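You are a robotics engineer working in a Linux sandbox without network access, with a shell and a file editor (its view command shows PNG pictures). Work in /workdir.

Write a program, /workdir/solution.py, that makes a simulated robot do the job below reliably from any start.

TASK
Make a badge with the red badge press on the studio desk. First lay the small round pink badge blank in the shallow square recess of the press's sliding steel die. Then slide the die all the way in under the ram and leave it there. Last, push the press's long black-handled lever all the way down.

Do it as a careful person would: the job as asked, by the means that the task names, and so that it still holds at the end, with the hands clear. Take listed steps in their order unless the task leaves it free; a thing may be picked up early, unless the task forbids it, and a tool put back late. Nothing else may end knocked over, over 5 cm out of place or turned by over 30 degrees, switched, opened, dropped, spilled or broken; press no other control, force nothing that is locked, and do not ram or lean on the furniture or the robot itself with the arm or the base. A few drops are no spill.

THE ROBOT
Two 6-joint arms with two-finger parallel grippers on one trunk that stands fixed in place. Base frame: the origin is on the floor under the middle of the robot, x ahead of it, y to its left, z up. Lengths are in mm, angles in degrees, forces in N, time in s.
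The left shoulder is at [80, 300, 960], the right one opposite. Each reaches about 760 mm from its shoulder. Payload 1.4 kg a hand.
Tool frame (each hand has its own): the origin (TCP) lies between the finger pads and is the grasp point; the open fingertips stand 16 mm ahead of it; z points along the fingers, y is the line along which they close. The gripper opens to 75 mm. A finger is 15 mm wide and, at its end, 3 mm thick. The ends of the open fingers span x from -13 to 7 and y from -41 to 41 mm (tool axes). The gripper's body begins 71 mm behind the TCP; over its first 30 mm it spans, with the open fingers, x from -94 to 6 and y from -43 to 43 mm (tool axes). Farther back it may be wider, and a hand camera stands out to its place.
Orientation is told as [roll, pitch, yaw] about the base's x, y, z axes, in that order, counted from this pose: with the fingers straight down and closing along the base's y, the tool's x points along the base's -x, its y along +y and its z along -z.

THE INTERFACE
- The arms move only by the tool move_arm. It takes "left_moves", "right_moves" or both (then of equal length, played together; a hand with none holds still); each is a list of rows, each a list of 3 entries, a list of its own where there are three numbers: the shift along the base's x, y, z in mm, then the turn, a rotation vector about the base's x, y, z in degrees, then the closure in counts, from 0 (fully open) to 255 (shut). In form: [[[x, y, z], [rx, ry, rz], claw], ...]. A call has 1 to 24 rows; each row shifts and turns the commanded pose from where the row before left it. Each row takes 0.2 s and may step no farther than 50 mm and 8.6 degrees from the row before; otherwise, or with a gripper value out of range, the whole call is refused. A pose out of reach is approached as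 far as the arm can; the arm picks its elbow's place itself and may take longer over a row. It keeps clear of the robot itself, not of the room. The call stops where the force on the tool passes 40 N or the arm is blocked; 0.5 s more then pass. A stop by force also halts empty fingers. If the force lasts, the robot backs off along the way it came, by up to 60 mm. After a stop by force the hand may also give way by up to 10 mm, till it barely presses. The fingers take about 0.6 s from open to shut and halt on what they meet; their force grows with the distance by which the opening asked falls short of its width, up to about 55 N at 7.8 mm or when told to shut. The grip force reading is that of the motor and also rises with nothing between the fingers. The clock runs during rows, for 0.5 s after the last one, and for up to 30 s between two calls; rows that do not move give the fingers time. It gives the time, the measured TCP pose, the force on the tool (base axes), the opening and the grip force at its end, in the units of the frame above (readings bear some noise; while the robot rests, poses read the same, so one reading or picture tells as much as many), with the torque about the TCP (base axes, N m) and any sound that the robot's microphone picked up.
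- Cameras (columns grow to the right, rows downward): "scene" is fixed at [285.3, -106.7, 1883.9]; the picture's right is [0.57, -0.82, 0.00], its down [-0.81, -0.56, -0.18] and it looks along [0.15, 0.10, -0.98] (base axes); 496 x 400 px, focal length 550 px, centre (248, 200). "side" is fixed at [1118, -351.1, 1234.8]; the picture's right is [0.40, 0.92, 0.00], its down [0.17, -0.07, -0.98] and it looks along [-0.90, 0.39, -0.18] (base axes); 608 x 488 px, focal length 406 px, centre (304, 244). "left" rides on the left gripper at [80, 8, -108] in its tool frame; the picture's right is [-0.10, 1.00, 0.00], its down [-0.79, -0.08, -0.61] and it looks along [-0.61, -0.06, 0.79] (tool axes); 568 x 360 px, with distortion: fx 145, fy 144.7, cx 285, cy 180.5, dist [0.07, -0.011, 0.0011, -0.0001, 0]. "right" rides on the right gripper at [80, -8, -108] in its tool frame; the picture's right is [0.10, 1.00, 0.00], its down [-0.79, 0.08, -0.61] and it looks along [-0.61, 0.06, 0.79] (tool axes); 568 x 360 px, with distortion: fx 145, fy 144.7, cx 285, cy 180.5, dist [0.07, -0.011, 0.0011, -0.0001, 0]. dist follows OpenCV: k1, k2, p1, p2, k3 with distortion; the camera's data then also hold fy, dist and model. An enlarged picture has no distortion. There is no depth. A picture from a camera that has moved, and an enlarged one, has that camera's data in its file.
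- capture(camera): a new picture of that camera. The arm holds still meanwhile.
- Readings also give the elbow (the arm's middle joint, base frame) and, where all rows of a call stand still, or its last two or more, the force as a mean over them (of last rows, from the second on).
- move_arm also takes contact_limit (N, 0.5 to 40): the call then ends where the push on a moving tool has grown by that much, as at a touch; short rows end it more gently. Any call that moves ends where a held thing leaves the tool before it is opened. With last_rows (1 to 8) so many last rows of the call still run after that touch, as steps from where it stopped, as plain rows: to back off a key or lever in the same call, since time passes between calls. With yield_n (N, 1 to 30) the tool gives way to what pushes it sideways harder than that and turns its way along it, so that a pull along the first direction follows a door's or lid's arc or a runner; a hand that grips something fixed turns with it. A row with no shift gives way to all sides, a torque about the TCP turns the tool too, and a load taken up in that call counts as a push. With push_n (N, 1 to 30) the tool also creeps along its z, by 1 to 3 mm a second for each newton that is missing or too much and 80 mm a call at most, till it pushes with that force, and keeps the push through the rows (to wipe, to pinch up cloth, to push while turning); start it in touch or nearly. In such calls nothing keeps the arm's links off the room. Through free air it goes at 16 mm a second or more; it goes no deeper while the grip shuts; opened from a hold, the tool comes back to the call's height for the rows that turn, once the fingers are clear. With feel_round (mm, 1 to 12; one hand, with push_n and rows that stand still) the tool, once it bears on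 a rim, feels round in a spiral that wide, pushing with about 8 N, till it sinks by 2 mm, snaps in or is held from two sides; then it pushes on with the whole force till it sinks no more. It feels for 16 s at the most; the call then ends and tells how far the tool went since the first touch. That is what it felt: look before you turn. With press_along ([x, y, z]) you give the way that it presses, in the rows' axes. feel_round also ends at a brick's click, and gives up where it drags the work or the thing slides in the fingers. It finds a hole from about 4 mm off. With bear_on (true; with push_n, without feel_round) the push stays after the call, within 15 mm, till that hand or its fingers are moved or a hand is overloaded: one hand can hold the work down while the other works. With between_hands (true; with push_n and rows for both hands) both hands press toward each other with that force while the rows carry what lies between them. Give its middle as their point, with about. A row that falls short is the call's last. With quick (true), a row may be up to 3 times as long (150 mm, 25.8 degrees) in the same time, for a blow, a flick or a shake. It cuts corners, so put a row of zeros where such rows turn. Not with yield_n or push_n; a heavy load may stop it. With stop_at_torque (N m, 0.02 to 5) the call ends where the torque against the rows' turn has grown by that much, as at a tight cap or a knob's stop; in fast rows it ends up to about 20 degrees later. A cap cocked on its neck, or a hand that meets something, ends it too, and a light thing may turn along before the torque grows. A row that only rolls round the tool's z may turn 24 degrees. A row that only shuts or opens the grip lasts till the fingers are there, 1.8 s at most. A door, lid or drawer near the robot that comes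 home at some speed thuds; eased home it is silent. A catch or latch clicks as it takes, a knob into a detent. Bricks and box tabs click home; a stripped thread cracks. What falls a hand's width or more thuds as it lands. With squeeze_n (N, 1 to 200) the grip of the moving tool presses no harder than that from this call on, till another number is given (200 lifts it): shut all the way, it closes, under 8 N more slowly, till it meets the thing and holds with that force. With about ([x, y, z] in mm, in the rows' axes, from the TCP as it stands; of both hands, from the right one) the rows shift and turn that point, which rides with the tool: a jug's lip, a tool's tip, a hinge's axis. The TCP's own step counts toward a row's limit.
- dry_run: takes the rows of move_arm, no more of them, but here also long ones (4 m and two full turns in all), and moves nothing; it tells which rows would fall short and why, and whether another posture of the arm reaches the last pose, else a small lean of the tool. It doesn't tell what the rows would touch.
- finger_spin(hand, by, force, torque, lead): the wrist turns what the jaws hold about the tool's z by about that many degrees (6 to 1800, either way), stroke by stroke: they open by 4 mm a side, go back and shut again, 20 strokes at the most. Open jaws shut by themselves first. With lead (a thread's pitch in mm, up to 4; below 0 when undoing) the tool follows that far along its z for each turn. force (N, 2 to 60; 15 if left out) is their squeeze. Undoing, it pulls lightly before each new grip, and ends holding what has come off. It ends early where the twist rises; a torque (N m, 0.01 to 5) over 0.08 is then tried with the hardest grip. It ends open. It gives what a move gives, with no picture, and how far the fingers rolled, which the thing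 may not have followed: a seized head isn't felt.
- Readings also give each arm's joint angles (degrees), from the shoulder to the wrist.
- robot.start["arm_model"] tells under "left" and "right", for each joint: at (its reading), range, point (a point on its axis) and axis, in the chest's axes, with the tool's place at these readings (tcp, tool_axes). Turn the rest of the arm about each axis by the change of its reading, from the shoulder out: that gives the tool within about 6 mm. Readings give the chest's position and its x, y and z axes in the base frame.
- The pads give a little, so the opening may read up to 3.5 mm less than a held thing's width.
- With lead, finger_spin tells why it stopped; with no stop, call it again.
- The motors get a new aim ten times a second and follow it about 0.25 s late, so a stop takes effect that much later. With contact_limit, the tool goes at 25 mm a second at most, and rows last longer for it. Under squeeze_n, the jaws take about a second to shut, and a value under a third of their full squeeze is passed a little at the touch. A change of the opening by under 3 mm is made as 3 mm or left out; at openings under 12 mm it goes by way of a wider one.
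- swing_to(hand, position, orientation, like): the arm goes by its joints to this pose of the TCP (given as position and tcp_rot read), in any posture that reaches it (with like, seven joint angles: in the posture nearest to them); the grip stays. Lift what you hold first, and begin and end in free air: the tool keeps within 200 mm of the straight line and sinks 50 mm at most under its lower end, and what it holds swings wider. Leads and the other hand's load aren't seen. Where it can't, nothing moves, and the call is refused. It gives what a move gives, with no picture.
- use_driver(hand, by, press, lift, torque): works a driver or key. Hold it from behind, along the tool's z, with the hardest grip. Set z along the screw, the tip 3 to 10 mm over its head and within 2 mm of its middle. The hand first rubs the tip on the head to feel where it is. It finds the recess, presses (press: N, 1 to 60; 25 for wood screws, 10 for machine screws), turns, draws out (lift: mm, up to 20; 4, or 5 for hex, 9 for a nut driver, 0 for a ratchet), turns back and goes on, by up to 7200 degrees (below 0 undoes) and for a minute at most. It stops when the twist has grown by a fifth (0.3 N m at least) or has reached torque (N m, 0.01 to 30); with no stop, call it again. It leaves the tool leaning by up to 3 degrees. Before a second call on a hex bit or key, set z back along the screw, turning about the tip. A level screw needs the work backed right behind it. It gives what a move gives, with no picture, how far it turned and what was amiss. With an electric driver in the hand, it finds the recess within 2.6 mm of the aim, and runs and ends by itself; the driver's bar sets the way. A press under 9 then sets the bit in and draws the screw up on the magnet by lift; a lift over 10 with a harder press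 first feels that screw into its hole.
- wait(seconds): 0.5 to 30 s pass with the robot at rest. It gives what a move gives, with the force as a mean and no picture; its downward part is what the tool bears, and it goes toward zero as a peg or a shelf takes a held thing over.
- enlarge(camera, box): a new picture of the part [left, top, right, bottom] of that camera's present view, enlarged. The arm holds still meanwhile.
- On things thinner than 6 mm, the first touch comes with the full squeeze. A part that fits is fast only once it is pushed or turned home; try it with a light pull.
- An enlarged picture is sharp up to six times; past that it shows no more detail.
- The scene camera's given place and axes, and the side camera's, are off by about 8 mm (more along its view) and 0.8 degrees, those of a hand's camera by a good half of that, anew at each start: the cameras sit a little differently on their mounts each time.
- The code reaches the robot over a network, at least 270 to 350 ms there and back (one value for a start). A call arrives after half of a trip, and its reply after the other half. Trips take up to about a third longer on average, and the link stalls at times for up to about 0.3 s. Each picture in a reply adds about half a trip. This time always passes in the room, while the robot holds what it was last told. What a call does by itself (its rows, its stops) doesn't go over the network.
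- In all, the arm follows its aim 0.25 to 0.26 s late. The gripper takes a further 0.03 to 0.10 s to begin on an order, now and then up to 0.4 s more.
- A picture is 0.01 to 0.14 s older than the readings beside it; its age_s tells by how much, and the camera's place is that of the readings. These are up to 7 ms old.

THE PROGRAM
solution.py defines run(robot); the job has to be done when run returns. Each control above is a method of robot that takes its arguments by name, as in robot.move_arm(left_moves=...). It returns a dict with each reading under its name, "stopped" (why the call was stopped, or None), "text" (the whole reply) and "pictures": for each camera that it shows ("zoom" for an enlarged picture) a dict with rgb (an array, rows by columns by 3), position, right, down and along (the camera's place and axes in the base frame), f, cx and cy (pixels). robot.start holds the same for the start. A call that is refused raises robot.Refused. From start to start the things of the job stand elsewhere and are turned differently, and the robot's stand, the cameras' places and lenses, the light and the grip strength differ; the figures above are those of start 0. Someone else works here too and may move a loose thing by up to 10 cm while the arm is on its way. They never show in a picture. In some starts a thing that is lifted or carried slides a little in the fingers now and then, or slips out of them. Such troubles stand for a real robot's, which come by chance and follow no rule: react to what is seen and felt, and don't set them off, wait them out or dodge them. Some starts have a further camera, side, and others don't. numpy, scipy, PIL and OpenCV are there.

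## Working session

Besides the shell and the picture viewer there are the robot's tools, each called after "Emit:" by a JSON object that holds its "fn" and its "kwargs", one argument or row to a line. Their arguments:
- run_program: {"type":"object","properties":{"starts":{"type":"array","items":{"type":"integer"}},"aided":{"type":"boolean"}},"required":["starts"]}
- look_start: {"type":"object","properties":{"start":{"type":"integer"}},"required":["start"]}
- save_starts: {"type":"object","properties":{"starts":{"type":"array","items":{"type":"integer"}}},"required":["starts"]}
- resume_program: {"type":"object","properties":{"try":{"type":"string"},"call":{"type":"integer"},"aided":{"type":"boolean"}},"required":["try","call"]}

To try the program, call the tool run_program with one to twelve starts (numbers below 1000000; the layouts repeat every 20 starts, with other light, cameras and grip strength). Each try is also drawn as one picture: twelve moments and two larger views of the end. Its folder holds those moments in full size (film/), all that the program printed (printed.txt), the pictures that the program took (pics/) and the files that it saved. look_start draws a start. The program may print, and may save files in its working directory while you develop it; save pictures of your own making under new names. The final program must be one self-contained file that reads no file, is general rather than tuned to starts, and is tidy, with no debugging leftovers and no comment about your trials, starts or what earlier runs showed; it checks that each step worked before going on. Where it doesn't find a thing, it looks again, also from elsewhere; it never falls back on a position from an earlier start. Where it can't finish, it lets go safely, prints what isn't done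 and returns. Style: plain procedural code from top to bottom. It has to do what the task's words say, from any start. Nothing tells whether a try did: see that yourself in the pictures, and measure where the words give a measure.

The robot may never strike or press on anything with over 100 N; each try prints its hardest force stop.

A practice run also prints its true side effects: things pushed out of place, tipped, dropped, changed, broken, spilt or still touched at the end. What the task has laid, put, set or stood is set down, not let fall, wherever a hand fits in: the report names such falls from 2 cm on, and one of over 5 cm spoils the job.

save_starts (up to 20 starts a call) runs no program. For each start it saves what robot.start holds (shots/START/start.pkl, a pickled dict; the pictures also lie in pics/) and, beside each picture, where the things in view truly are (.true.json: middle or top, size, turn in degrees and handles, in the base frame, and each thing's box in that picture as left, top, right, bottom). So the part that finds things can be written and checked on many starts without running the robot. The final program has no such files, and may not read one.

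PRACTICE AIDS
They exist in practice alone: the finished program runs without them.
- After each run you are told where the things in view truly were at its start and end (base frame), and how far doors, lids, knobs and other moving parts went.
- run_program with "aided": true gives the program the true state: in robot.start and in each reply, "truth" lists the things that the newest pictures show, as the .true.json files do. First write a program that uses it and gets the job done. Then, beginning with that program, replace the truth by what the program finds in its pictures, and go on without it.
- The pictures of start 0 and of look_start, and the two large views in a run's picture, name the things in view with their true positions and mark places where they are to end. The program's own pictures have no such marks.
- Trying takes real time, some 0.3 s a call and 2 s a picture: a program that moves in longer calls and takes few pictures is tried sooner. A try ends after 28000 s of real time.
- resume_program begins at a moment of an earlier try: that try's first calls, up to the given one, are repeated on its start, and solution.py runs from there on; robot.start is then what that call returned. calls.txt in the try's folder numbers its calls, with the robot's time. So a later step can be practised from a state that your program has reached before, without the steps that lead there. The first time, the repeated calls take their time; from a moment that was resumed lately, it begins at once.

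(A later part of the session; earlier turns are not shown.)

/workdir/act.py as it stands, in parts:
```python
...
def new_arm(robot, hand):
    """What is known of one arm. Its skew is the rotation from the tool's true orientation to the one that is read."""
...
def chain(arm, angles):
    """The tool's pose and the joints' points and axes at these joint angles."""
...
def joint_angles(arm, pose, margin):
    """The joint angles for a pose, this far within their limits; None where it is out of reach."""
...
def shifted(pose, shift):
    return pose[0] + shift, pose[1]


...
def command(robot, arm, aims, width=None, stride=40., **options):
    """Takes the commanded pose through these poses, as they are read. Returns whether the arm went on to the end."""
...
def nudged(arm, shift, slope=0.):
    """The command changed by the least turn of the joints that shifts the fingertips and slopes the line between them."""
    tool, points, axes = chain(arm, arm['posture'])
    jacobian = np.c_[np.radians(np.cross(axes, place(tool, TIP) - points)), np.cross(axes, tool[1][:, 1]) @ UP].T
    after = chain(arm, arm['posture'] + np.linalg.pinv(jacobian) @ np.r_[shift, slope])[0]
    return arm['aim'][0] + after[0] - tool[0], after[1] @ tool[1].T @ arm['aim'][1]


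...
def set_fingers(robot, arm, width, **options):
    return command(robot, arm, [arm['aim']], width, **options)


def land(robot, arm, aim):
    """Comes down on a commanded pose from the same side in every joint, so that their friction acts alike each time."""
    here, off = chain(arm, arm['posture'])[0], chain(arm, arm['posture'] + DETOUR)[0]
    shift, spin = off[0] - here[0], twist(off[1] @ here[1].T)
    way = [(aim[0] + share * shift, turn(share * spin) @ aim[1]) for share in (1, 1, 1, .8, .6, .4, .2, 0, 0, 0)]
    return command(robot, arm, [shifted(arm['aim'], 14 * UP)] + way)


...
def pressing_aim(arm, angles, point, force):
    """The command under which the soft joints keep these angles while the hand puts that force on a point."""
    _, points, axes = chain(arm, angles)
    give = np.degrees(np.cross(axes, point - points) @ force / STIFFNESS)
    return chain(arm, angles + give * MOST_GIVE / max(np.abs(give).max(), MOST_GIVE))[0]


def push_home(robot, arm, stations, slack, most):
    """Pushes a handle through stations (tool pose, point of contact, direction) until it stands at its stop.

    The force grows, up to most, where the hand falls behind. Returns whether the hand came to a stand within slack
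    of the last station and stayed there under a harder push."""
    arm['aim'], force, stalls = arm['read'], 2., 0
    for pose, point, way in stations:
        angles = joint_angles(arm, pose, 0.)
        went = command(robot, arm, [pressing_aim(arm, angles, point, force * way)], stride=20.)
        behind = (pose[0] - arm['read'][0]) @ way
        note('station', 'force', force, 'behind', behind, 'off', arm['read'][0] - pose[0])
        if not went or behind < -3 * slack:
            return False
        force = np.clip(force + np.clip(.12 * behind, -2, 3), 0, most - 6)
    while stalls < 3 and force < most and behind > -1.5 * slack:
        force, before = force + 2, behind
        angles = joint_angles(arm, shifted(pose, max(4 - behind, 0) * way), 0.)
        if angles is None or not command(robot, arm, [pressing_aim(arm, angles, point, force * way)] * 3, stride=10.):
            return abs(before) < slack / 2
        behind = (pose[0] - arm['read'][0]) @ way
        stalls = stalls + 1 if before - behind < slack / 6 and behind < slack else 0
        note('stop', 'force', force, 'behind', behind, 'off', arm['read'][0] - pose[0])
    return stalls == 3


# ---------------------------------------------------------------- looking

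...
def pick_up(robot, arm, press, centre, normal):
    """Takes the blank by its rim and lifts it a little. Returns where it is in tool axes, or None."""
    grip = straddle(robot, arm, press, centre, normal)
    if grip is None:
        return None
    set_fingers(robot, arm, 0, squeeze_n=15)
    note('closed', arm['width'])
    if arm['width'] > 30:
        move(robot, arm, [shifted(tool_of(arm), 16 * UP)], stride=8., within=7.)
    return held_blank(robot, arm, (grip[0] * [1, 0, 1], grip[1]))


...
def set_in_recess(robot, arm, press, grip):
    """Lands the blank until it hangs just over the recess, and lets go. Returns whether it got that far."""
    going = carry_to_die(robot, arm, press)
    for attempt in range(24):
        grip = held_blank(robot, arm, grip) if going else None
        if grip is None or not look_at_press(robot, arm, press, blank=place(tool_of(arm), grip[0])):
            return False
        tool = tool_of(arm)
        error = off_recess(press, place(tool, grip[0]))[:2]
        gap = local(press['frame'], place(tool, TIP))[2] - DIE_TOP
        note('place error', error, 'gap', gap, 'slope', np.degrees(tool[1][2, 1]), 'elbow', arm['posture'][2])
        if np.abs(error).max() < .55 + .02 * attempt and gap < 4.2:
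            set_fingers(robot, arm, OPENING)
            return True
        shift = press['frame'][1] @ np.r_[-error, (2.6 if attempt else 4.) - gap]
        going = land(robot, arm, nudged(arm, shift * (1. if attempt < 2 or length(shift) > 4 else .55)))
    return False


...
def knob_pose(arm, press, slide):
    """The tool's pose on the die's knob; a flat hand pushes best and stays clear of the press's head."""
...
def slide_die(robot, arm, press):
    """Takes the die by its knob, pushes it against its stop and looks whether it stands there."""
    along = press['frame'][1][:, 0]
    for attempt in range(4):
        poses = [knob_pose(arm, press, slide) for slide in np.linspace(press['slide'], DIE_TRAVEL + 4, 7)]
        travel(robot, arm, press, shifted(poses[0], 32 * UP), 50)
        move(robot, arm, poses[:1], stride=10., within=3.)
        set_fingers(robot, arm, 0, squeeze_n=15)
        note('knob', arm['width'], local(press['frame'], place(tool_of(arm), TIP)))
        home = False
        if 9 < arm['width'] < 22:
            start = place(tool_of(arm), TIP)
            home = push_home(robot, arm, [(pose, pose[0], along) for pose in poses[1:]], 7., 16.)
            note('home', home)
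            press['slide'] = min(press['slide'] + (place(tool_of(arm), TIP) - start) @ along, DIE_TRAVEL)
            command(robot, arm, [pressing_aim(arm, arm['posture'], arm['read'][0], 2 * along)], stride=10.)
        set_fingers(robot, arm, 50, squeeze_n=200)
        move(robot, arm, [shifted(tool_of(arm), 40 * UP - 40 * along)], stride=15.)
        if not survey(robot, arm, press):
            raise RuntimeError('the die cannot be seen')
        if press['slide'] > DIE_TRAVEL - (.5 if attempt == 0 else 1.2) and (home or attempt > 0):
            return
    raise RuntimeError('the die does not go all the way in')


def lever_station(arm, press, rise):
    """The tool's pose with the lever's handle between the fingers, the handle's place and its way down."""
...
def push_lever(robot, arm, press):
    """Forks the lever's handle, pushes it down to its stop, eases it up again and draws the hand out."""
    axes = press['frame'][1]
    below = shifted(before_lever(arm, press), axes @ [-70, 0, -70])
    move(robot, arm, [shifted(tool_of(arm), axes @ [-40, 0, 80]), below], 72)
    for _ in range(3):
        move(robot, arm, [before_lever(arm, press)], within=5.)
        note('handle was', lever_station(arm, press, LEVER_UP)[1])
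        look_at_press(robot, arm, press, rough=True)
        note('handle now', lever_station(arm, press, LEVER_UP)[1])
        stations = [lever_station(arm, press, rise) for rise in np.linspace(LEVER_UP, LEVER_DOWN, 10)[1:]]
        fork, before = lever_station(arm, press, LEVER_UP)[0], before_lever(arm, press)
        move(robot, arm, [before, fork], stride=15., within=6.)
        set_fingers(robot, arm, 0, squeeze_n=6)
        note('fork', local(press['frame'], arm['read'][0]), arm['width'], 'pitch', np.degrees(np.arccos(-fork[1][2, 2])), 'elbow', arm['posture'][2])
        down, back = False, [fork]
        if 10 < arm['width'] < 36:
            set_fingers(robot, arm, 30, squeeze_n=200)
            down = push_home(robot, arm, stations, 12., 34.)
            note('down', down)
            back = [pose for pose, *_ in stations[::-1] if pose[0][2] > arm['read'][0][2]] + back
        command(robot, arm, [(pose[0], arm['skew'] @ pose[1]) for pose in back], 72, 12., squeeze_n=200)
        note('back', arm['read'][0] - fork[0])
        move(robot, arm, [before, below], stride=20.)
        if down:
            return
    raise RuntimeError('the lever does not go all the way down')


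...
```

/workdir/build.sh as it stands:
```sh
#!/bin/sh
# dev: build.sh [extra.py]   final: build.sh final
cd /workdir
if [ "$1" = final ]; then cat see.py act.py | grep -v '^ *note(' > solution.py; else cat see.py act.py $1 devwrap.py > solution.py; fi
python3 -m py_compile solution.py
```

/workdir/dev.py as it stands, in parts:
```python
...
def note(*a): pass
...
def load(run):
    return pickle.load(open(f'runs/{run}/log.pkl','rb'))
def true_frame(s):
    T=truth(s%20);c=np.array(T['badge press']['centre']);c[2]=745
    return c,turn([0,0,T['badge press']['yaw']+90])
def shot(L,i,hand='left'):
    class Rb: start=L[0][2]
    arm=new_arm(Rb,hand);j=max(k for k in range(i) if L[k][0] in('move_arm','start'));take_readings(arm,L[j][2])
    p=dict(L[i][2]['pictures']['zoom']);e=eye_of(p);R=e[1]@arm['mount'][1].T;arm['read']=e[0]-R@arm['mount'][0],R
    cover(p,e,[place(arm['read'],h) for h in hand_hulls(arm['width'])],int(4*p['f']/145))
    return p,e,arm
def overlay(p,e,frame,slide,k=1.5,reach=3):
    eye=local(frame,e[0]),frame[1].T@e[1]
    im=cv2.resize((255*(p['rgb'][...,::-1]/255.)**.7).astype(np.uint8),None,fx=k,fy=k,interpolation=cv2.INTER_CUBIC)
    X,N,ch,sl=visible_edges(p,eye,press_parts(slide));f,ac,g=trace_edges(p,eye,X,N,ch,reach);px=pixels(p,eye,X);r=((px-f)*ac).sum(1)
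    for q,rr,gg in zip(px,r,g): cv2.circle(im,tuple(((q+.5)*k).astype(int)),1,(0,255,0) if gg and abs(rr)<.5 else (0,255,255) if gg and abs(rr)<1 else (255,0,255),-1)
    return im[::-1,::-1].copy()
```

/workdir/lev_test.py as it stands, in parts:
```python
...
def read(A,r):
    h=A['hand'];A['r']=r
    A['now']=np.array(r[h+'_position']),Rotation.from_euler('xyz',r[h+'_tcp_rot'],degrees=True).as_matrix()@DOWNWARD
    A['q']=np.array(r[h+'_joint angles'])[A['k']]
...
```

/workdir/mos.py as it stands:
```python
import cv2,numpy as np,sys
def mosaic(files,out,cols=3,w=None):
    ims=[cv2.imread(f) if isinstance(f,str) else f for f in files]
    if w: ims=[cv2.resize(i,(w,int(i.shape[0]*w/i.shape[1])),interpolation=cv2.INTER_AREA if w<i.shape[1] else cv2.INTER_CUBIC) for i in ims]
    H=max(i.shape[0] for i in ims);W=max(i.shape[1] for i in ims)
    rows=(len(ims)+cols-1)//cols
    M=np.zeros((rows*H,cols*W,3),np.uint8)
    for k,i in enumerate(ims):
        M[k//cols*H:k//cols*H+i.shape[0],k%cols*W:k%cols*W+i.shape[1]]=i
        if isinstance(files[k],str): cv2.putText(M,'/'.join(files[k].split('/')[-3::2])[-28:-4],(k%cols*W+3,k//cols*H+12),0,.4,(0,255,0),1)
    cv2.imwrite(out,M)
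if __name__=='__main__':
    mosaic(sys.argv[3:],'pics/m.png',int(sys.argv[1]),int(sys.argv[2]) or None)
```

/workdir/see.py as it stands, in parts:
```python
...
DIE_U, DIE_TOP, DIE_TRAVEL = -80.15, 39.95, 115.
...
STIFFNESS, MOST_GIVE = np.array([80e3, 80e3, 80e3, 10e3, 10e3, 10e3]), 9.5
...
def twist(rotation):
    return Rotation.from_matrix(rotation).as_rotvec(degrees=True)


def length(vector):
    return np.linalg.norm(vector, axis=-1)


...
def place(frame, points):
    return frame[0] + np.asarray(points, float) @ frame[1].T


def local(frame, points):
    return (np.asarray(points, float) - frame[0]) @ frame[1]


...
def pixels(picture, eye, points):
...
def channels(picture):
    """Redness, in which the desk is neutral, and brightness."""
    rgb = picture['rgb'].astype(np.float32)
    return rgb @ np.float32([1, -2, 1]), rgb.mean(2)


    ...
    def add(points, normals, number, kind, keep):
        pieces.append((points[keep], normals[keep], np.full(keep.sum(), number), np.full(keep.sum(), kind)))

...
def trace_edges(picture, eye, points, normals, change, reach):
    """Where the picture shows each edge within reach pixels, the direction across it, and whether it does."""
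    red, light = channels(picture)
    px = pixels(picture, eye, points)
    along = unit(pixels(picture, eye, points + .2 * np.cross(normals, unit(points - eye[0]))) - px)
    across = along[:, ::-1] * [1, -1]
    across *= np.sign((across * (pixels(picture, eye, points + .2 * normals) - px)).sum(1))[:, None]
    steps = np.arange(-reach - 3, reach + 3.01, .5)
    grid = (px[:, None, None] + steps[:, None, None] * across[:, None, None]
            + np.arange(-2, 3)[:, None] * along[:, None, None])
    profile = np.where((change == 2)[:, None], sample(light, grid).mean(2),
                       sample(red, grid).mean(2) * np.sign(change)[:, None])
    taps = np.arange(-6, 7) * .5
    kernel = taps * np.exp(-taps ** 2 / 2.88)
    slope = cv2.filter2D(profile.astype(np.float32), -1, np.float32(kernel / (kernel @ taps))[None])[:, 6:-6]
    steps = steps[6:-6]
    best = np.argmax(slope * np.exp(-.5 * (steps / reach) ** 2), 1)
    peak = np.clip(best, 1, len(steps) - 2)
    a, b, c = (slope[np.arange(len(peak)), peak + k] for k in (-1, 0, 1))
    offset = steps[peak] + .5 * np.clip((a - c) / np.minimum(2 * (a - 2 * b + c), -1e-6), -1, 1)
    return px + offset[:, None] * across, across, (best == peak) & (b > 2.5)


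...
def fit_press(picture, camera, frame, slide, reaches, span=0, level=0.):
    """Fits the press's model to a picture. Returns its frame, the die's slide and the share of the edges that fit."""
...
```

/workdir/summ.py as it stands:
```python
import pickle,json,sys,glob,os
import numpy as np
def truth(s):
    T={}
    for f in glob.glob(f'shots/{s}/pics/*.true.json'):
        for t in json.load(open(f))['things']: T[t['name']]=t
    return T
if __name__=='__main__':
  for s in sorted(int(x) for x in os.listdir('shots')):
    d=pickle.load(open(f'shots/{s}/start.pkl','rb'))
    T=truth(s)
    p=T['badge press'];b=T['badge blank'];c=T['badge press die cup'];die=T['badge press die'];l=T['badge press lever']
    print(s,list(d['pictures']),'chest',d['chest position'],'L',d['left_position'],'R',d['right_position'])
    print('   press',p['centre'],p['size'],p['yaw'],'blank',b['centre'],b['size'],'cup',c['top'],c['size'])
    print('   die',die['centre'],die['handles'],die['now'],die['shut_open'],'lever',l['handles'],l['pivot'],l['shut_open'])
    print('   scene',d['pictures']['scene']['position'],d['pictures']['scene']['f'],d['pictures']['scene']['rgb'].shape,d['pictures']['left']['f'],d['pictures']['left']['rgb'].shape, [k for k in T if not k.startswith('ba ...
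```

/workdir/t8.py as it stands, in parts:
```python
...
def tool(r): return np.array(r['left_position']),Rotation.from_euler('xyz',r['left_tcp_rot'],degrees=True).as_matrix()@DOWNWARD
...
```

```bash
cd /workdir && cat > t27.py <<'E'
from dev import *
run=sys.argv[1];L=load(run);F=true_frame(int(run.split('start')[1]));ims=[]
for i in map(int,sys.argv[2:]):
    p,e,arm=shot(L,i)
    f,s,sh=fit_press(p,e,F,115.,(24,16,12,8,5,5,3,2),10)
    print(i,s,sh,local(F,place(f,[-80,0,40]))-[-80,0,40])
    ims.append(overlay(p,e,f,s,1.3))
mosaic(ims,'pics/m.png',2)
E
python3 t27.py 023_start2 82 100 119 135
```

```text
82 108.32476089357725 0.8452088452088452 [ 8.42  0.91 10.65]
100 109.3941251364808 0.8512195121951219 [ 8.48  1.05 10.76]
119 110.03209088050971 0.8403990024937655 [ 7.81  1.12 10.34]
135 109.99332631563972 0.85785536159601 [ 7.79  1.12 10.43]
```

View /workdir/pics/m.png

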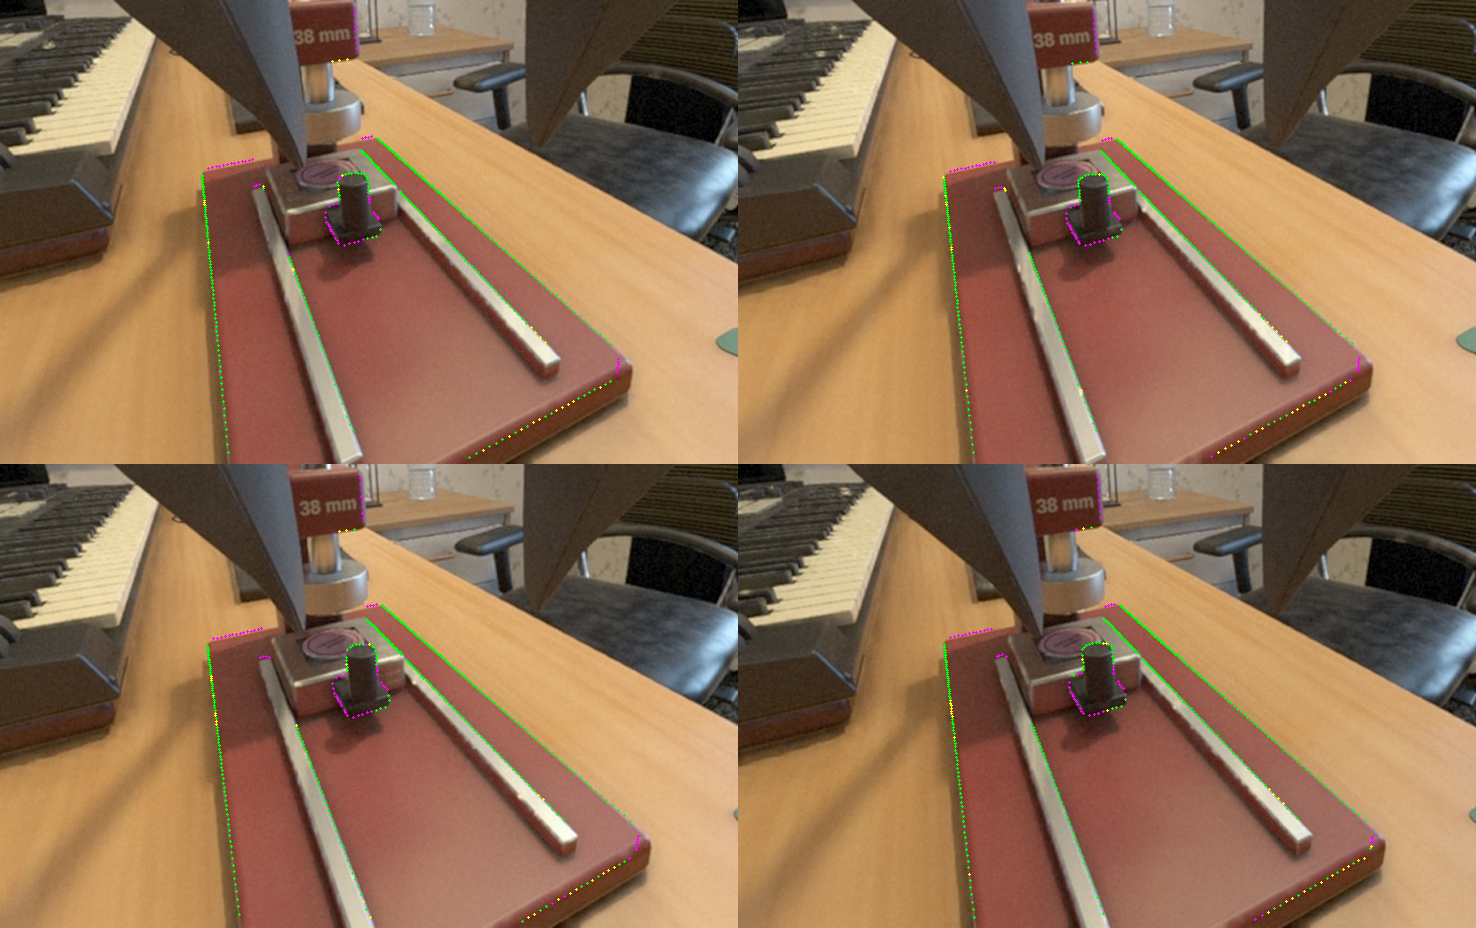

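```bash
cd /workdir && cat > t28.py <<'E'
from dev import *
import re,glob,dev
from multiprocessing import Pool
src=open('see.py').read()
variants={'old':src,'norm':src.replace("    red, light = channels(picture)\n    px = pixels(picture, eye, points)\n    along","    red, light = channels(picture)\n    if reach > 6:\n        red = 120 * red / (light + 25)\n    px = pixels(picture, eye, points)\n    along")}
assert variants['old']!=variants['norm']
NS={}
for k,v in variants.items(): NS[k]={}; exec(v,NS[k])
def job(run):
    L=load(run);F=true_frame(int(run.split('start')[1]));out=[]
    rows=[(int(m[1]),float(m[2]),float(m[3])) for m in re.finditer(r'#(\d+) press span \d+ share (\S+) slide (\S+)',open(f'runs/{run}/out.txt').read())]
    seen=set();n0=0
    for i,sh0,s0 in rows:
        if i in seen: continue
        seen.add(i)
        if s0<50:
            n0+=1
            if n0>4: continue
        p,e,arm=shot(L,i);s=115. if s0>50 else 0.
        r=[NS[k]['fit_press'](p,e,F,s,(24,16,12,8,5,5,3,2),10)[1:] for k in NS]
        out.append('%s %d '%(run,i)+' | '.join('%.1f %.2f'%x for x in r)+(' <<' if abs(r[0][0]-r[1][0])>.5 or abs(r[0][1]-r[1][1])>.05 or abs(r[1][0]-s)>1.7 else ''))
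    return out
runs=sys.argv[1:]
with Pool(2) as P: res=sum(P.map(job,runs),[])
print(len(res));print('\n'.join(r for r in res if '<<' in r))
E
OMP_NUM_THREADS=1 OPENBLAS_NUM_THREADS=1 timeout 550 python3 t28.py 023_start2 023_start8 023_start11 019_start12 019_start7 019_start8 016_start2 013_start0 016_start12
```

```text
60
023_start2 82 108.3 0.85 | 114.9 0.86 <<
023_start2 100 109.4 0.85 | 116.0 0.88 <<
023_start2 119 110.0 0.84 | 110.0 0.84 <<
023_start2 135 110.0 0.86 | 110.0 0.86 <<
019_start8 88 112.5 0.72 | 112.5 0.72 <<
016_start2 65 109.4 0.76 | 109.4 0.76 <<
013_start0 37 -1.0 0.46 | 0.0 0.63 <<
013_start0 70 1.4 0.53 | -0.1 0.60 <<
013_start0 99 3.0 0.50 | -0.1 0.74 <<
013_start0 187 112.6 0.34 | 112.6 0.34 <<
```

```bash
cd /workdir && python3 - <<'E'
from dev import *
L=load('023_start2');p,e,arm=shot(L,119);F=true_frame(2)
im=p['rgb'][::-1,::-1].astype(float)
for y in range(312,360,3):
    c=im[y,440:446].mean(0);r=c@[1,-2,1];print(y,c.round(),round(r),round(120*r/(c.mean()+25)))
ns={};src=open('see.py').read().replace("    red, light = channels(picture)\n    px = pixels(picture, eye, points)\n    along","    red, light = channels(picture)\n    if reach > 6:\n        red = 120 * red / (light + 25)\n    px = pixels(picture, eye, points)\n    along");exec(src,ns)
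R=(24,16,12,8,5,5,3,2)
for n in range(0,9):
    f,s,sh=ns['fit_press'](p,e,F,115.,R[:n] or (24,),10 if n else 0);print(n,round(s,1),round(sh,2),local(F,place(f,[-80,0,40]))-[-80,0,40],twist(f[1]@F[1].T))
E
```

```text
312 [143.  90.  74.] 37 35
315 [146.  93.  77.] 37 34
318 [135.  80.  70.] 45 45
321 [114.  54.  47.] 52 65
324 [93. 36. 28.] 50 78
327 [77. 30. 21.] 37 65
330 [66. 28. 14.] 24 47
333 [69. 33. 16.] 19 35
336 [68. 32. 14.] 18 34
339 [65. 30. 14.] 17 34
342 [62. 30. 13.] 14 28
345 [48. 25. 11.] 9 20
348 [34. 18.  6.] 3 7
351 [49. 32. 17.] 1 2
354 [68. 47. 27.] 1 2Traceback (most recent call last):
  File "<stdin>", line 5, in <module>
IndexError: index 357 is out of bounds for axis 0 with size 357
```

```bash
cd /workdir && cat > ed.py <<'E'
def sub(f,a,b):
    s=open(f).read(); assert s.count(a)==1,(a,s.count(a)); open(f,'w').write(s.replace(a,b))
E
python3 - <<'E'
from ed import sub
sub('see.py',"    red, light = channels(picture)\n    px = pixels(picture, eye, points)\n    along","    red, light = channels(picture)\n    if reach > 6:\n        red = 120 * red / (light + 25)\n    px = pixels(picture, eye, points)\n    along")
sub('act.py',"""        set_fingers(robot, arm, 0, squeeze_n=15)
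        note('knob'""","""        set_fingers(robot, arm, 0, squeeze_n=45)
        note('knob'""")
sub('act.py',"        if press['slide'] > DIE_TRAVEL - (.5 if attempt == 0 else 1.2) and (home or attempt > 0):\n            return\n",
"""        seen_home, felt_home = press['slide'] > DIE_TRAVEL - .6, home and press['slide'] > DIE_TRAVEL - 8
        if (seen_home and felt_home) or (attempt > 0 and (seen_home or felt_home)):
            return
""")
sub('act.py',"""        going = land(robot, arm, nudged(arm, shift * (1. if attempt < 2 or length(shift) > 4 else .55)))
""","""        gain = 1. if attempt < 2 or length(shift) > 4 else .55
        going = land(robot, arm, nudged(arm, gain * shift, -np.degrees(tool[1][2, 1]) * (attempt < 2)))
""")
E
./build.sh
```

```text
(no output)
```

Emit:
{"fn": "run_program", "kwargs": {
  "starts": [2,1,3,4],
  "aided": true
}}

```text
start 2: the program ran to its end; ended at 155 s after 98 calls; force stops 0; side effects: none; picture: runs/024_start2/film.png
truly, at the start (base frame, mm): badge blank middle [405.0, 434.0, 747.0], turned 153.0 degrees; badge press die cup top [360.0, 300.0, 782.0], turned -90.0 degrees; badge press die middle [355.0, 300.0, 774.0], slid to 0.0 (shut 0.0, open 115.0); badge press lever middle [439.0, 300.0, 1084.0], turned to -0.0 degrees (shut 0.0, open 55.0); plectrum middle [290.0, 161.0, 746.0], turned -90.0 degrees; badge press ram middle [475.0, 300.0, 845.0], slid to 0.0 (shut 0.0, open 29.0); badge press middle [440.0, 300.0, 840.0], turned -90.0 degrees; keyboard pitch wheel middle [521.0, 492.0, 804.0], turned to -0.0 degrees (shut -40.0, open 40.0); keyboard modulation wheel middle [542.0, 492.0, 804.0], turned to -0.0 degrees (shut -40.0, open 40.0); c two key middle [570.0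, 488.0, 798.0], slid to -0.0 (shut 0.0, open 9.0); d two key middle [595.0, 481.0, 798.0], slid to -0.0 (shut 0.0, open 9.0); c sharp two key middle [584.0, 519.0, 804.0], slid to -0.0 (shut 0.0, open 9.0); e two key middle [620.0, 488.0, 798.0], slid to -0.0 (shut 0.0, open 9.0); d sharp two key middle [607.0, 519.0, 804.0], slid to -0.0 (shut 0.0, open 9.0); f two key middle [641.0, 488.0, 798.0], slid to -0.0 (shut 0.0, open 9.0); g two key middle [666.0, 481.0, 798.0], slid to -0.0 (shut 0.0, open 9.0)
truly, at the end (base frame, mm): badge blank middle [476.0, 300.0, 784.0], turned 111.0 degrees; badge press die cup top [475.0, 300.0, 782.0], turned -90.0 degrees; badge press die middle [470.0, 300.0, 774.0], slid to 115.0 (shut 0.0, open 115.0); badge press lever middle [439.0, 300.0, 1084.0], turned to -0.0 degrees (shut 0.0, open 55.0); badge press ram middle [475.0, 300.0, 845.0], slid to 0.0 (shut 0.0, open 29.0); badge press middle [440.0, 300.0, 840.0], turned -90.0 degrees; plectrum middle [290.0, 161.0, 746.0], turned -90.0 degrees; keyboard pitch wheel middle [521.0, 492.0, 804.0], turned to -0.0 degrees (shut -40.0, open 40.0); keyboard modulation wheel middle [542.0, 492.0, 804.0], turned to -0.0 degrees (shut -40.0, open 40.0)
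truly, parts that move: badge press die slides from 0 (shut) to 115 (open) mm: 0 at the start, 0 to 115 on the way, 115 at the end; badge press lever turns from 0 (shut) to 55 (open) degrees: -0 at the start, -0 to 51.2 on the way, -0 at the end; badge press ram slides from 0 (shut) to 29 (open) mm: 0 at the start, 0 to 27 on the way, 0 at the end; keyboard pitch wheel turns from -40 (shut) to 40 (open) degrees: -0 at the start, -0 to -0 on the way, -0 at the end; keyboard modulation wheel turns from -40 (shut) to 40 (open) degrees: -0 at the start, -0 to -0 on the way, -0 at the end; c two key slides from 0 (shut) to 9 (open) mm: -0 at the start, -0 to -0 on the way, -0 at the end; d two key slides from 0 (shut) to 9 (open) mm: -0 at the start, -0 to -0 on the way, -0 at the end; c sharp two key slides from 0 (shut) to 9 (open) mm: -0 at the start, -0 to -0 on the way, -0 at the end
Done: the blank lies in the recess, the die is in and the lever has been all the way down.

start 1: the program ran to its end; ended at 159 s after 101 calls; force stops 0; side effects: none; picture: runs/024_start1/film.png
truly, at the start (base frame, mm): badge blank middle [431.0, 168.0, 747.0], turned 110.0 degrees; badge press die cup top [467.0, -42.0, 782.0], turned -135.0 degrees; badge press die middle [463.0, -39.0, 774.0], slid to 0.0 (shut 0.0, open 115.0); badge press lever middle [522.0, -98.0, 1084.0], turned to -0.0 degrees (shut 0.0, open 55.0); badge press ram middle [548.0, -124.0, 845.0], slid to 0.0 (shut 0.0, open 29.0); badge press middle [523.0, -99.0, 840.0], turned -135.0 degrees; plectrum middle [319.0, -91.0, 746.0], turned -135.0 degrees; near monitor speaker middle [764.0, 315.0, 960.0], turned -14.0 degrees; speaker wedge middle [757.0, 289.0, 781.0],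 turned -14.0 degrees; keyboard pitch wheel middle [716.0, -21.0, 804.0], turned to -0.0 degrees (shut -40.0, open 40.0); d two key middle [761.0, -81.0, 798.0], slid to -0.0 (shut 0.0, open 9.0); keyboard modulation wheel middle [731.0, -35.0, 804.0], turned to -0.0 degrees (shut -40.0, open 40.0); c two key middle [748.0, -58.0, 798.0], slid to -0.0 (shut 0.0, open 9.0); e two key middle [784.0, -93.0, 798.0], slid to -0.0 (shut 0.0, open 9.0)
truly, at the end (base frame, mm): badge blank middle [548.0, -124.0, 784.0], turned 65.0 degrees; badge press die cup top [548.0, -124.0, 782.0], turned -135.0 degrees; badge press die middle [545.0, -121.0, 774.0], slid to 115.0 (shut 0.0, open 115.0); badge press lever middle [522.0, -98.0, 1084.0], turned to -0.0 degrees (shut 0.0, open 55.0); badge press ram middle [548.0, -124.0, 845.0], slid to 0.0 (shut 0.0, open 29.0); badge press middle [523.0, -99.0, 840.0], turned -135.0 degrees; plectrum middle [319.0, -91.0, 746.0], turned -135.0 degrees; keyboard pitch wheel middle [716.0, -21.0, 804.0], turned to -0.0 degrees (shut -40.0, open 40.0); keyboard modulation wheel middle [731.0, -35.0, 804.0], turned to -0.0 degrees (shut -40.0, open 40.0)
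truly, parts that move: badge press die slides from 0 (shut) to 115 (open) mm: 0 at the start, 0 to 115 on the way, 115 at the end; badge press lever turns from 0 (shut) to 55 (open) degrees: -0 at the start, -0 to 51.2 on the way, -0 at the end; badge press ram slides from 0 (shut) to 29 (open) mm: 0 at the start, 0 to 27 on the way, 0 at the end; keyboard pitch wheel turns from -40 (shut) to 40 (open) degrees: -0 at the start, -0 to -0 on the way, -0 at the end; d two key slides from 0 (shut) to 9 (open) mm: -0 at the start, -0 to -0 on the way, -0 at the end; keyboard modulation wheel turns from -40 (shut) to 40 (open) degrees: -0 at the start, -0 to -0 on the way, -0 at the end; c two key slides from 0 (shut) to 9 (open) mm: -0 at the start, -0 to -0 on the way, -0 at the end; e two key slides from 0 (shut) to 9 (open) mm: -0 at the start, -0 to -0 on the way, -0 at the end
Done: the blank lies in the recess, the die is in and the lever has been all the way down.

start 3: the program ran to its end; ended at 141 s after 88 calls; force stops 0; side effects: none; picture: runs/024_start3/film.png
truly, at the start (base frame, mm): badge blank middle [530.0, 60.0, 747.0], turned -81.0 degrees; badge press die cup top [502.0, -78.0, 782.0], turned -135.0 degrees; badge press die middle [499.0, -75.0, 774.0], slid to 0.0 (shut 0.0, open 115.0); badge press lever middle [558.0, -133.0, 1084.0], turned to -0.0 degrees (shut 0.0, open 55.0); plectrum middle [354.0, -126.0, 746.0], turned -135.0 degrees; badge press ram middle [583.0, -159.0, 845.0], slid to 0.0 (shut 0.0, open 29.0); badge press middle [559.0, -134.0, 840.0], turned -135.0 degrees; near monitor speaker middle [799.0, 279.0, 960.0], turned -14.0 degrees; speaker wedge middle [793.0, 254.0, 781.0], turned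 -14.0 degrees; keyboard pitch wheel middle [752.0, -56.0, 804.0], turned to -0.0 degrees (shut -40.0, open 40.0); keyboard modulation wheel middle [767.0, -71.0, 804.0], turned to -0.0 degrees (shut -40.0, open 40.0); c two key middle [784.0, -93.0, 798.0], slid to -0.0 (shut 0.0, open 9.0); d two key middle [796.0, -116.0, 798.0], slid to -0.0 (shut 0.0, open 9.0)
truly, at the end (base frame, mm): badge blank middle [583.0, -159.0, 784.0], turned -114.0 degrees; badge press die cup top [583.0, -159.0, 782.0], turned -135.0 degrees; badge press die middle [580.0, -156.0, 774.0], slid to 115.0 (shut 0.0, open 115.0); badge press lever middle [558.0, -134.0, 1084.0], turned to -0.0 degrees (shut 0.0, open 55.0); badge press ram middle [583.0, -159.0, 845.0], slid to 0.0 (shut 0.0, open 29.0); badge press middle [559.0, -134.0, 840.0], turned -135.0 degrees; plectrum middle [354.0, -126.0, 746.0], turned -135.0 degrees; keyboard pitch wheel middle [752.0, -56.0, 804.0], turned to -0.0 degrees (shut -40.0, open 40.0); keyboard modulation wheel middle [767.0, -71.0, 804.0], turned to -0.0 degrees (shut -40.0, open 40.0); c two key middle [784.0, -93.0, 798.0], slid to -0.0 (shut 0.0, open 9.0); d two key middle [796.0, -116.0, 798.0], slid to -0.0 (shut 0.0, open 9.0)
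truly, parts that move: badge press die slides from 0 (shut) to 115 (open) mm: 0 at the start, 0 to 115 on the way, 115 at the end; badge press lever turns from 0 (shut) to 55 (open) degrees: -0 at the start, -0 to 51.2 on the way, -0 at the end; badge press ram slides from 0 (shut) to 29 (open) mm: 0 at the start, 0 to 27 on the way, 0 at the end; keyboard pitch wheel turns from -40 (shut) to 40 (open) degrees: -0 at the start, -0 to -0 on the way, -0 at the end; keyboard modulation wheel turns from -40 (shut) to 40 (open) degrees: -0 at the start, -0 to -0 on the way, -0 at the end; c two key slides from 0 (shut) to 9 (open) mm: -0 at the start, -0 to -0 on the way, -0 at the end; d two key slides from 0 (shut) to 9 (open) mm: -0 at the start, -0 to -0 on the way, -0 at the end; c sharp two key slides from 0 (shut) to 9 (open) mm: -0 at the start, -0 to -0 on the way, -0 at the end
Done: the blank lies in the recess, the die is in and the lever has been all the way down.

start 4: the program ran to its end; ended at 151 s after 92 calls; force stops 0; side effects: none; picture: runs/024_start4/film.png
truly, at the start (base frame, mm): badge blank middle [513.0, 114.0, 747.0], turned -107.0 degrees; badge press die cup top [537.0, -113.0, 782.0], turned -135.0 degrees; badge press die middle [534.0, -110.0, 774.0], slid to 0.0 (shut 0.0, open 115.0); badge press lever middle [593.0, -169.0, 1084.0], turned to -0.0 degrees (shut 0.0, open 55.0); plectrum middle [389.0, -162.0, 746.0], turned -135.0 degrees; badge press ram middle [619.0, -194.0, 845.0], slid to 0.0 (shut 0.0, open 29.0); badge press middle [594.0, -170.0, 840.0], turned -135.0 degrees; near monitor speaker middle [834.0, 244.0, 960.0], turned -14.0 degrees
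truly, at the end (base frame, mm): badge blank middle [620.0, -195.0, 784.0], turned -141.0 degrees; badge press die cup top [619.0, -195.0, 782.0], turned -135.0 degrees; badge press die middle [616.0, -191.0, 774.0], slid to 115.0 (shut 0.0, open 115.0); badge press lever middle [593.0, -169.0, 1084.0], turned to -0.0 degrees (shut 0.0, open 55.0); badge press ram middle [619.0, -195.0, 845.0], slid to 0.0 (shut 0.0, open 29.0); badge press middle [594.0, -170.0, 840.0], turned -135.0 degrees; plectrum middle [389.0, -162.0, 746.0], turned -135.0 degrees; keyboard pitch wheel middle [787.0, -91.0, 804.0], turned to -0.0 degrees (shut -40.0, open 40.0); keyboard modulation wheel middle [802.0, -106.0, 804.0], turned to -0.0 degrees (shut -40.0, open 40.0); c two key middle [819.0, -129.0, 798.0], slid to -0.0 (shut 0.0, open 9.0); d two key middle [832.0, -152.0, 798.0], slid to -0.0 (shut 0.0, open 9.0); c sharp two key middle [850.0, -116.0, 804.0], slid to -0.0 (shut 0.0, open 9.0)
truly, parts that move: badge press die slides from 0 (shut) to 115 (open) mm: 0 at the start, 0 to 115 on the way, 115 at the end; badge press lever turns from 0 (shut) to 55 (open) degrees: -0 at the start, -0 to 51.2 on the way, -0 at the end; badge press ram slides from 0 (shut) to 29 (open) mm: 0 at the start, 0 to 27 on the way, 0 at the end; keyboard pitch wheel turns from -40 (shut) to 40 (open) degrees: -0 at the start, -0 to -0 on the way, -0 at the end; keyboard modulation wheel turns from -40 (shut) to 40 (open) degrees: -0 at the start, -0 to -0 on the way, -0 at the end; c two key slides from 0 (shut) to 9 (open) mm: -0 at the start, -0 to -0 on the way, -0 at the end; d two key slides from 0 (shut) to 9 (open) mm: -0 at the start, -0 to -0 on the way, -0 at the end; c sharp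 two key slides from 0 (shut) to 9 (open) mm: -0 at the start, -0 to -0 on the way, -0 at the end
Done: the blank lies in the recess, the die is in and the lever has been all the way down.
```

```bash
cd /workdir && cat > brief.py <<'E'
import sys,re,glob
for run in sys.argv[1:]:
  for d in sorted(glob.glob(f'runs/{run}*'),key=lambda d:(d.split('_')[0],int(d.split('start')[1]))):
    T=open(d+'/out.txt').read().split('\n');n=lambda k:sum(k in l for l in T)
    sh=[float(m[1]) for l in T for m in [re.search(r'press span \d+ share (\S+)',l)] if m]
    seats=[re.sub(r'.*seat ','',l) for l in T if ' seat ' in l]
    stops=[l for l in T if ' stop force' in l]
    print(d[5:],'tips',n(' tips '),'find',len(seats)-1,'grasp',n('grasp error'),'picks',n(' closed '),'place',n('place error'),'knob',n(' knob '),'fork',n(' fork '),'minshare',min(sh or [0]),'seat',seats[-1:] ,'F',stops[-1].split()[3:6:2] if stops else '', *[l[:110] for l in T if '!!' in l or 'Error' in l][:4],sep=' ')
E
python3 brief.py 024; python3 - <<'E'
from ed import sub
sub('act.py',"    while stalls < 3 and force < most and behind > -1.5 * slack:","    while (stalls < 3 or force < most / 2) and force < most and behind > -1.5 * slack:")
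sub('act.py',"    return stalls == 3","    return stalls >= 3")
E
./build.sh; grep -h " stop force\| home\|down " runs/024_start{1,2,4}/out.txt | cut -c1-70 | head -40
```

```text
024_start1 tips 1 find 1 grasp 2 picks 1 place 9 knob 1 fork 1 minshare 0.7 seat ['[-0.25 -0.17 0.65] tilt 0.10'] F ['15.13', '7.74'] #76   !! ["left hand out of reach, approached as far as the arm can: row 1 (row 1: the arm can't take that pos
024_start2 tips 3 find 1 grasp 2 picks 1 place 6 knob 1 fork 1 minshare 0.74 seat ['[0.81 -0.33 0.64] tilt 0.15'] F ['13.09', '-3.79']
024_start3 tips 1 find 1 grasp 3 picks 1 place 3 knob 1 fork 1 minshare 0.79 seat ['[-0.38 -0.06 0.73] tilt 0.15'] F ['16.45', '-7.20']
024_start4 tips 1 find 1 grasp 2 picks 1 place 5 knob 1 fork 1 minshare 0.62 seat ['[0.20 0.23 0.71] tilt 0.25'] F ['16.63', '-13.57']
#72 stop force 4.75 behind 3.06 off [-2.01 2.32 1.64]
#73 stop force 6.75 behind 2.49 off [-1.61 1.92 1.94]
#74 stop force 8.75 behind 1.93 off [-1.21 1.52 2.54]
#74 home True
#96 stop force 11.13 behind 8.58 off [-9.34 6.87 9.36]
#97 stop force 13.13 behind 8.16 off [-9.54 7.17 8.96]
#98 stop force 15.13 behind 7.74 off [-9.64 7.57 8.56]
#98 down True
#70 stop force 4.24 behind -0.77 off [0.77 0.67 4.27]
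#71 stop force 6.24 behind -1.17 off [1.17 0.17 4.67]
#72 stop force 8.24 behind -1.57 off [1.57 0.67 4.77]
#72 home True
#93 stop force 9.09 behind -0.63 off [-5.59 -0.08 -0.26]
#94 stop force 11.09 behind -2.58 off [-6.29 0.02 -2.16]
#95 stop force 13.09 behind -3.79 off [-6.59 -0.08 -3.36]
#95 down True
#62 stop force 4.04 behind 1.77 off [-2.25 0.24 3.82]
#63 stop force 6.04 behind 1.27 off [-1.95 -0.16 4.32]
#64 stop force 8.04 behind 0.99 off [-1.75 -0.36 4.42]
#64 home True
#86 stop force 10.63 behind -10.80 off [-5.29 6.02 -10.29]
#87 stop force 12.63 behind -12.03 off [-4.99 5.02 -11.59]
#88 stop force 14.63 behind -12.84 off [-5.49 4.62 -12.39]
#89 stop force 16.63 behind -13.57 off [-5.69 5.22 -13.09]
#89 down True
```

View /workdir/runs/024_start4/film.png

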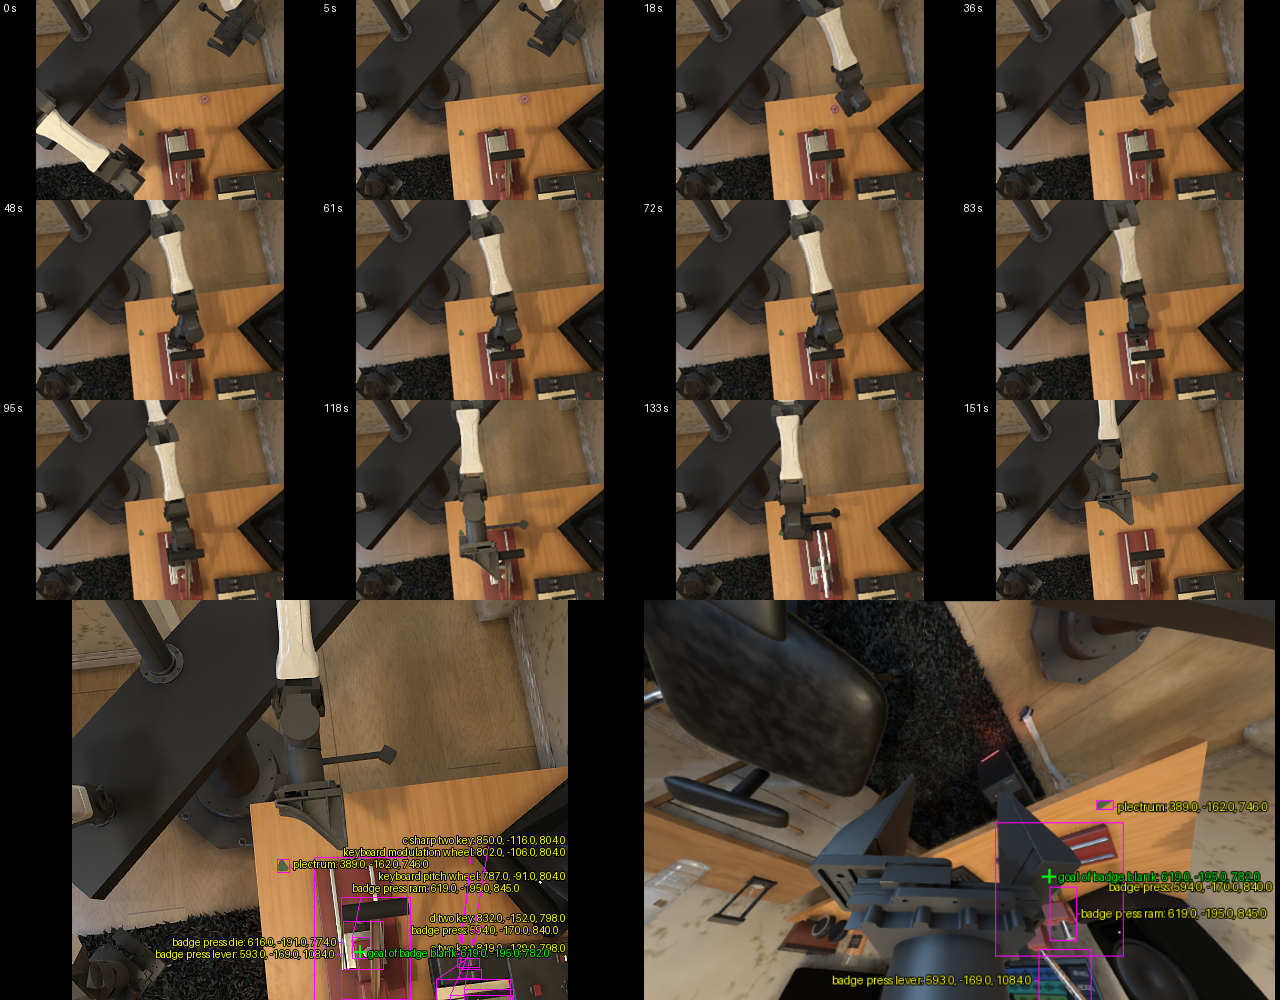

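```bash
cd /workdir && python3 - <<'E'
from ed import sub
s=open('act.py').read();a=s.index('def push_home');b=s.index('# ---------------------------------------------------------------- looking')
s=s[:a]+'''def push_home(robot, arm, stations, slack, most):
    """Pushes a handle through stations (tool pose, point of contact, direction) until it stands at its stop.

    The force grows, up to most, where the hand falls behind. Returns whether the hand came to a stand within slack
    of the last station and stayed there under a harder push."""
    arm['aim'], force, stalls = arm['read'], 2., 0
    for pose, point, way in stations:
        angles = joint_angles(arm, pose, 0.)
        went = command(robot, arm, [pressing_aim(arm, angles, point, force * way)], stride=20.)
        behind = (pose[0] - arm['read'][0]) @ way
        note('station', 'force', force, 'behind', behind, 'off', arm['read'][0] - pose[0])
        if not went or behind < -1.5 * slack:
            return False
        force = np.clip(force + np.clip(.12 * behind, -2, 3), 0, most - 6)
    while (stalls < 3 or force < most / 2) and force < most and behind > -slack:
        force, before = force + 2, behind
        angles = joint_angles(arm, shifted(pose, max(4 - behind, 0) * way), 0.)
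        if angles is None or not command(robot, arm, [pressing_aim(arm, angles, point, force * way)] * 3, stride=10.):
            return stalls > 0
        behind = (pose[0] - arm['read'][0]) @ way
        stalls = stalls + 1 if before - behind < slack / 12 and behind < slack else 0
        note('stop', 'force', force, 'behind', behind, 'off', arm['read'][0] - pose[0])
    return stalls >= 3


'''+s[b:]
open('act.py','w').write(s)
sub('act.py','poses[1:]], 7., 16.)','poses[1:]], 14., 16.)')
sub('act.py','stations, 12., 34.)','stations, 25., 34.)')
E
cat > t29.py <<'E'
from dev import *
for s in (0,1,2,4,7,8,11):
    S=pickle.load(open(f'shots/{s}/start.pkl','rb'))
    class Rb: start=S
    arm=new_arm(Rb,'left');press={'frame':true_frame(s),'slide':0.}
    def cap(pose,point,way):
        q=joint_angles(arm,pose,0.);_,P,A=chain(arm,q);g=np.degrees(np.cross(A,point-P)@way/STIFFNESS)
        return '%d°/%dN(j%d)'%(np.degrees(np.arccos(-pose[1][2,2])),MOST_GIVE/np.abs(g).max(),np.abs(g).argmax()+1)
    print(s,'lever',[cap(*lever_station(arm,press,r)) for r in (49,38,26,15,3.8)],'die',[cap(p,p[0],press['frame'][1][:,0]) for p in [knob_pose(arm,press,x) for x in (0,119)]])
E
python3 t29.py; grep -h "station" runs/024_start{1,3}/out.txt | cut -c1-40 | awk '{printf "%s/%s ", $4,$6} END{print ""}'
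```

```text
0 lever ['56°/8N(j4)', '44°/8N(j4)', '32°/10N(j4)', '24°/14N(j4)', '18°/24N(j4)'] die ['53°/9N(j4)', '53°/9N(j4)']
1 lever ['44°/8N(j4)', '36°/8N(j4)', '30°/10N(j4)', '24°/14N(j4)', '18°/25N(j4)'] die ['53°/9N(j4)', '53°/9N(j4)']
2 lever ['42°/8N(j4)', '36°/9N(j4)', '30°/11N(j4)', '24°/16N(j4)', '18°/32N(j4)'] die ['29°/7N(j4)', '46°/8N(j4)']
4 lever ['72°/9N(j4)', '58°/8N(j4)', '46°/9N(j4)', '36°/11N(j4)', '30°/16N(j4)'] die ['53°/9N(j4)', '55°/9N(j4)']
7 lever ['58°/8N(j4)', '46°/8N(j4)', '34°/10N(j4)', '24°/14N(j4)', '18°/26N(j2)'] die ['53°/9N(j4)', '53°/9N(j4)']
8 lever ['74°/10N(j4)', '60°/8N(j4)', '48°/9N(j4)', '38°/11N(j4)', '32°/16N(j4)'] die ['53°/9N(j4)', '55°/9N(j4)']
11 lever ['72°/9N(j4)', '58°/8N(j4)', '46°/8N(j4)', '36°/11N(j4)', '30°/15N(j4)'] die ['53°/9N(j4)', '58°/10N(j4)']
2.00/0.67 2.08/0.61 2.15/0.48 2.21/0.28 2.24/0.57 2.31/3.62 2.00/7.84 2.94/6.32 3.70/3.60 4.13/7.79 5.07/8.69 6.11/6.27 6.86/6.86 7.68/2.56 7.99/9.50 2.00/-0.48 1.94/0.95 2.06/0.54 2.12/0.63 2.20/0.57 2.26/1.15 2.00/8.62 3.03/8.57 4.06/7.16 4.92/1.70 5.13/6.96 5.96/6.45 6.73/6.13 7.47/3.45 7.88/4.75 
```

```bash
cd /workdir && ./build.sh && echo built
```

```text
built
```

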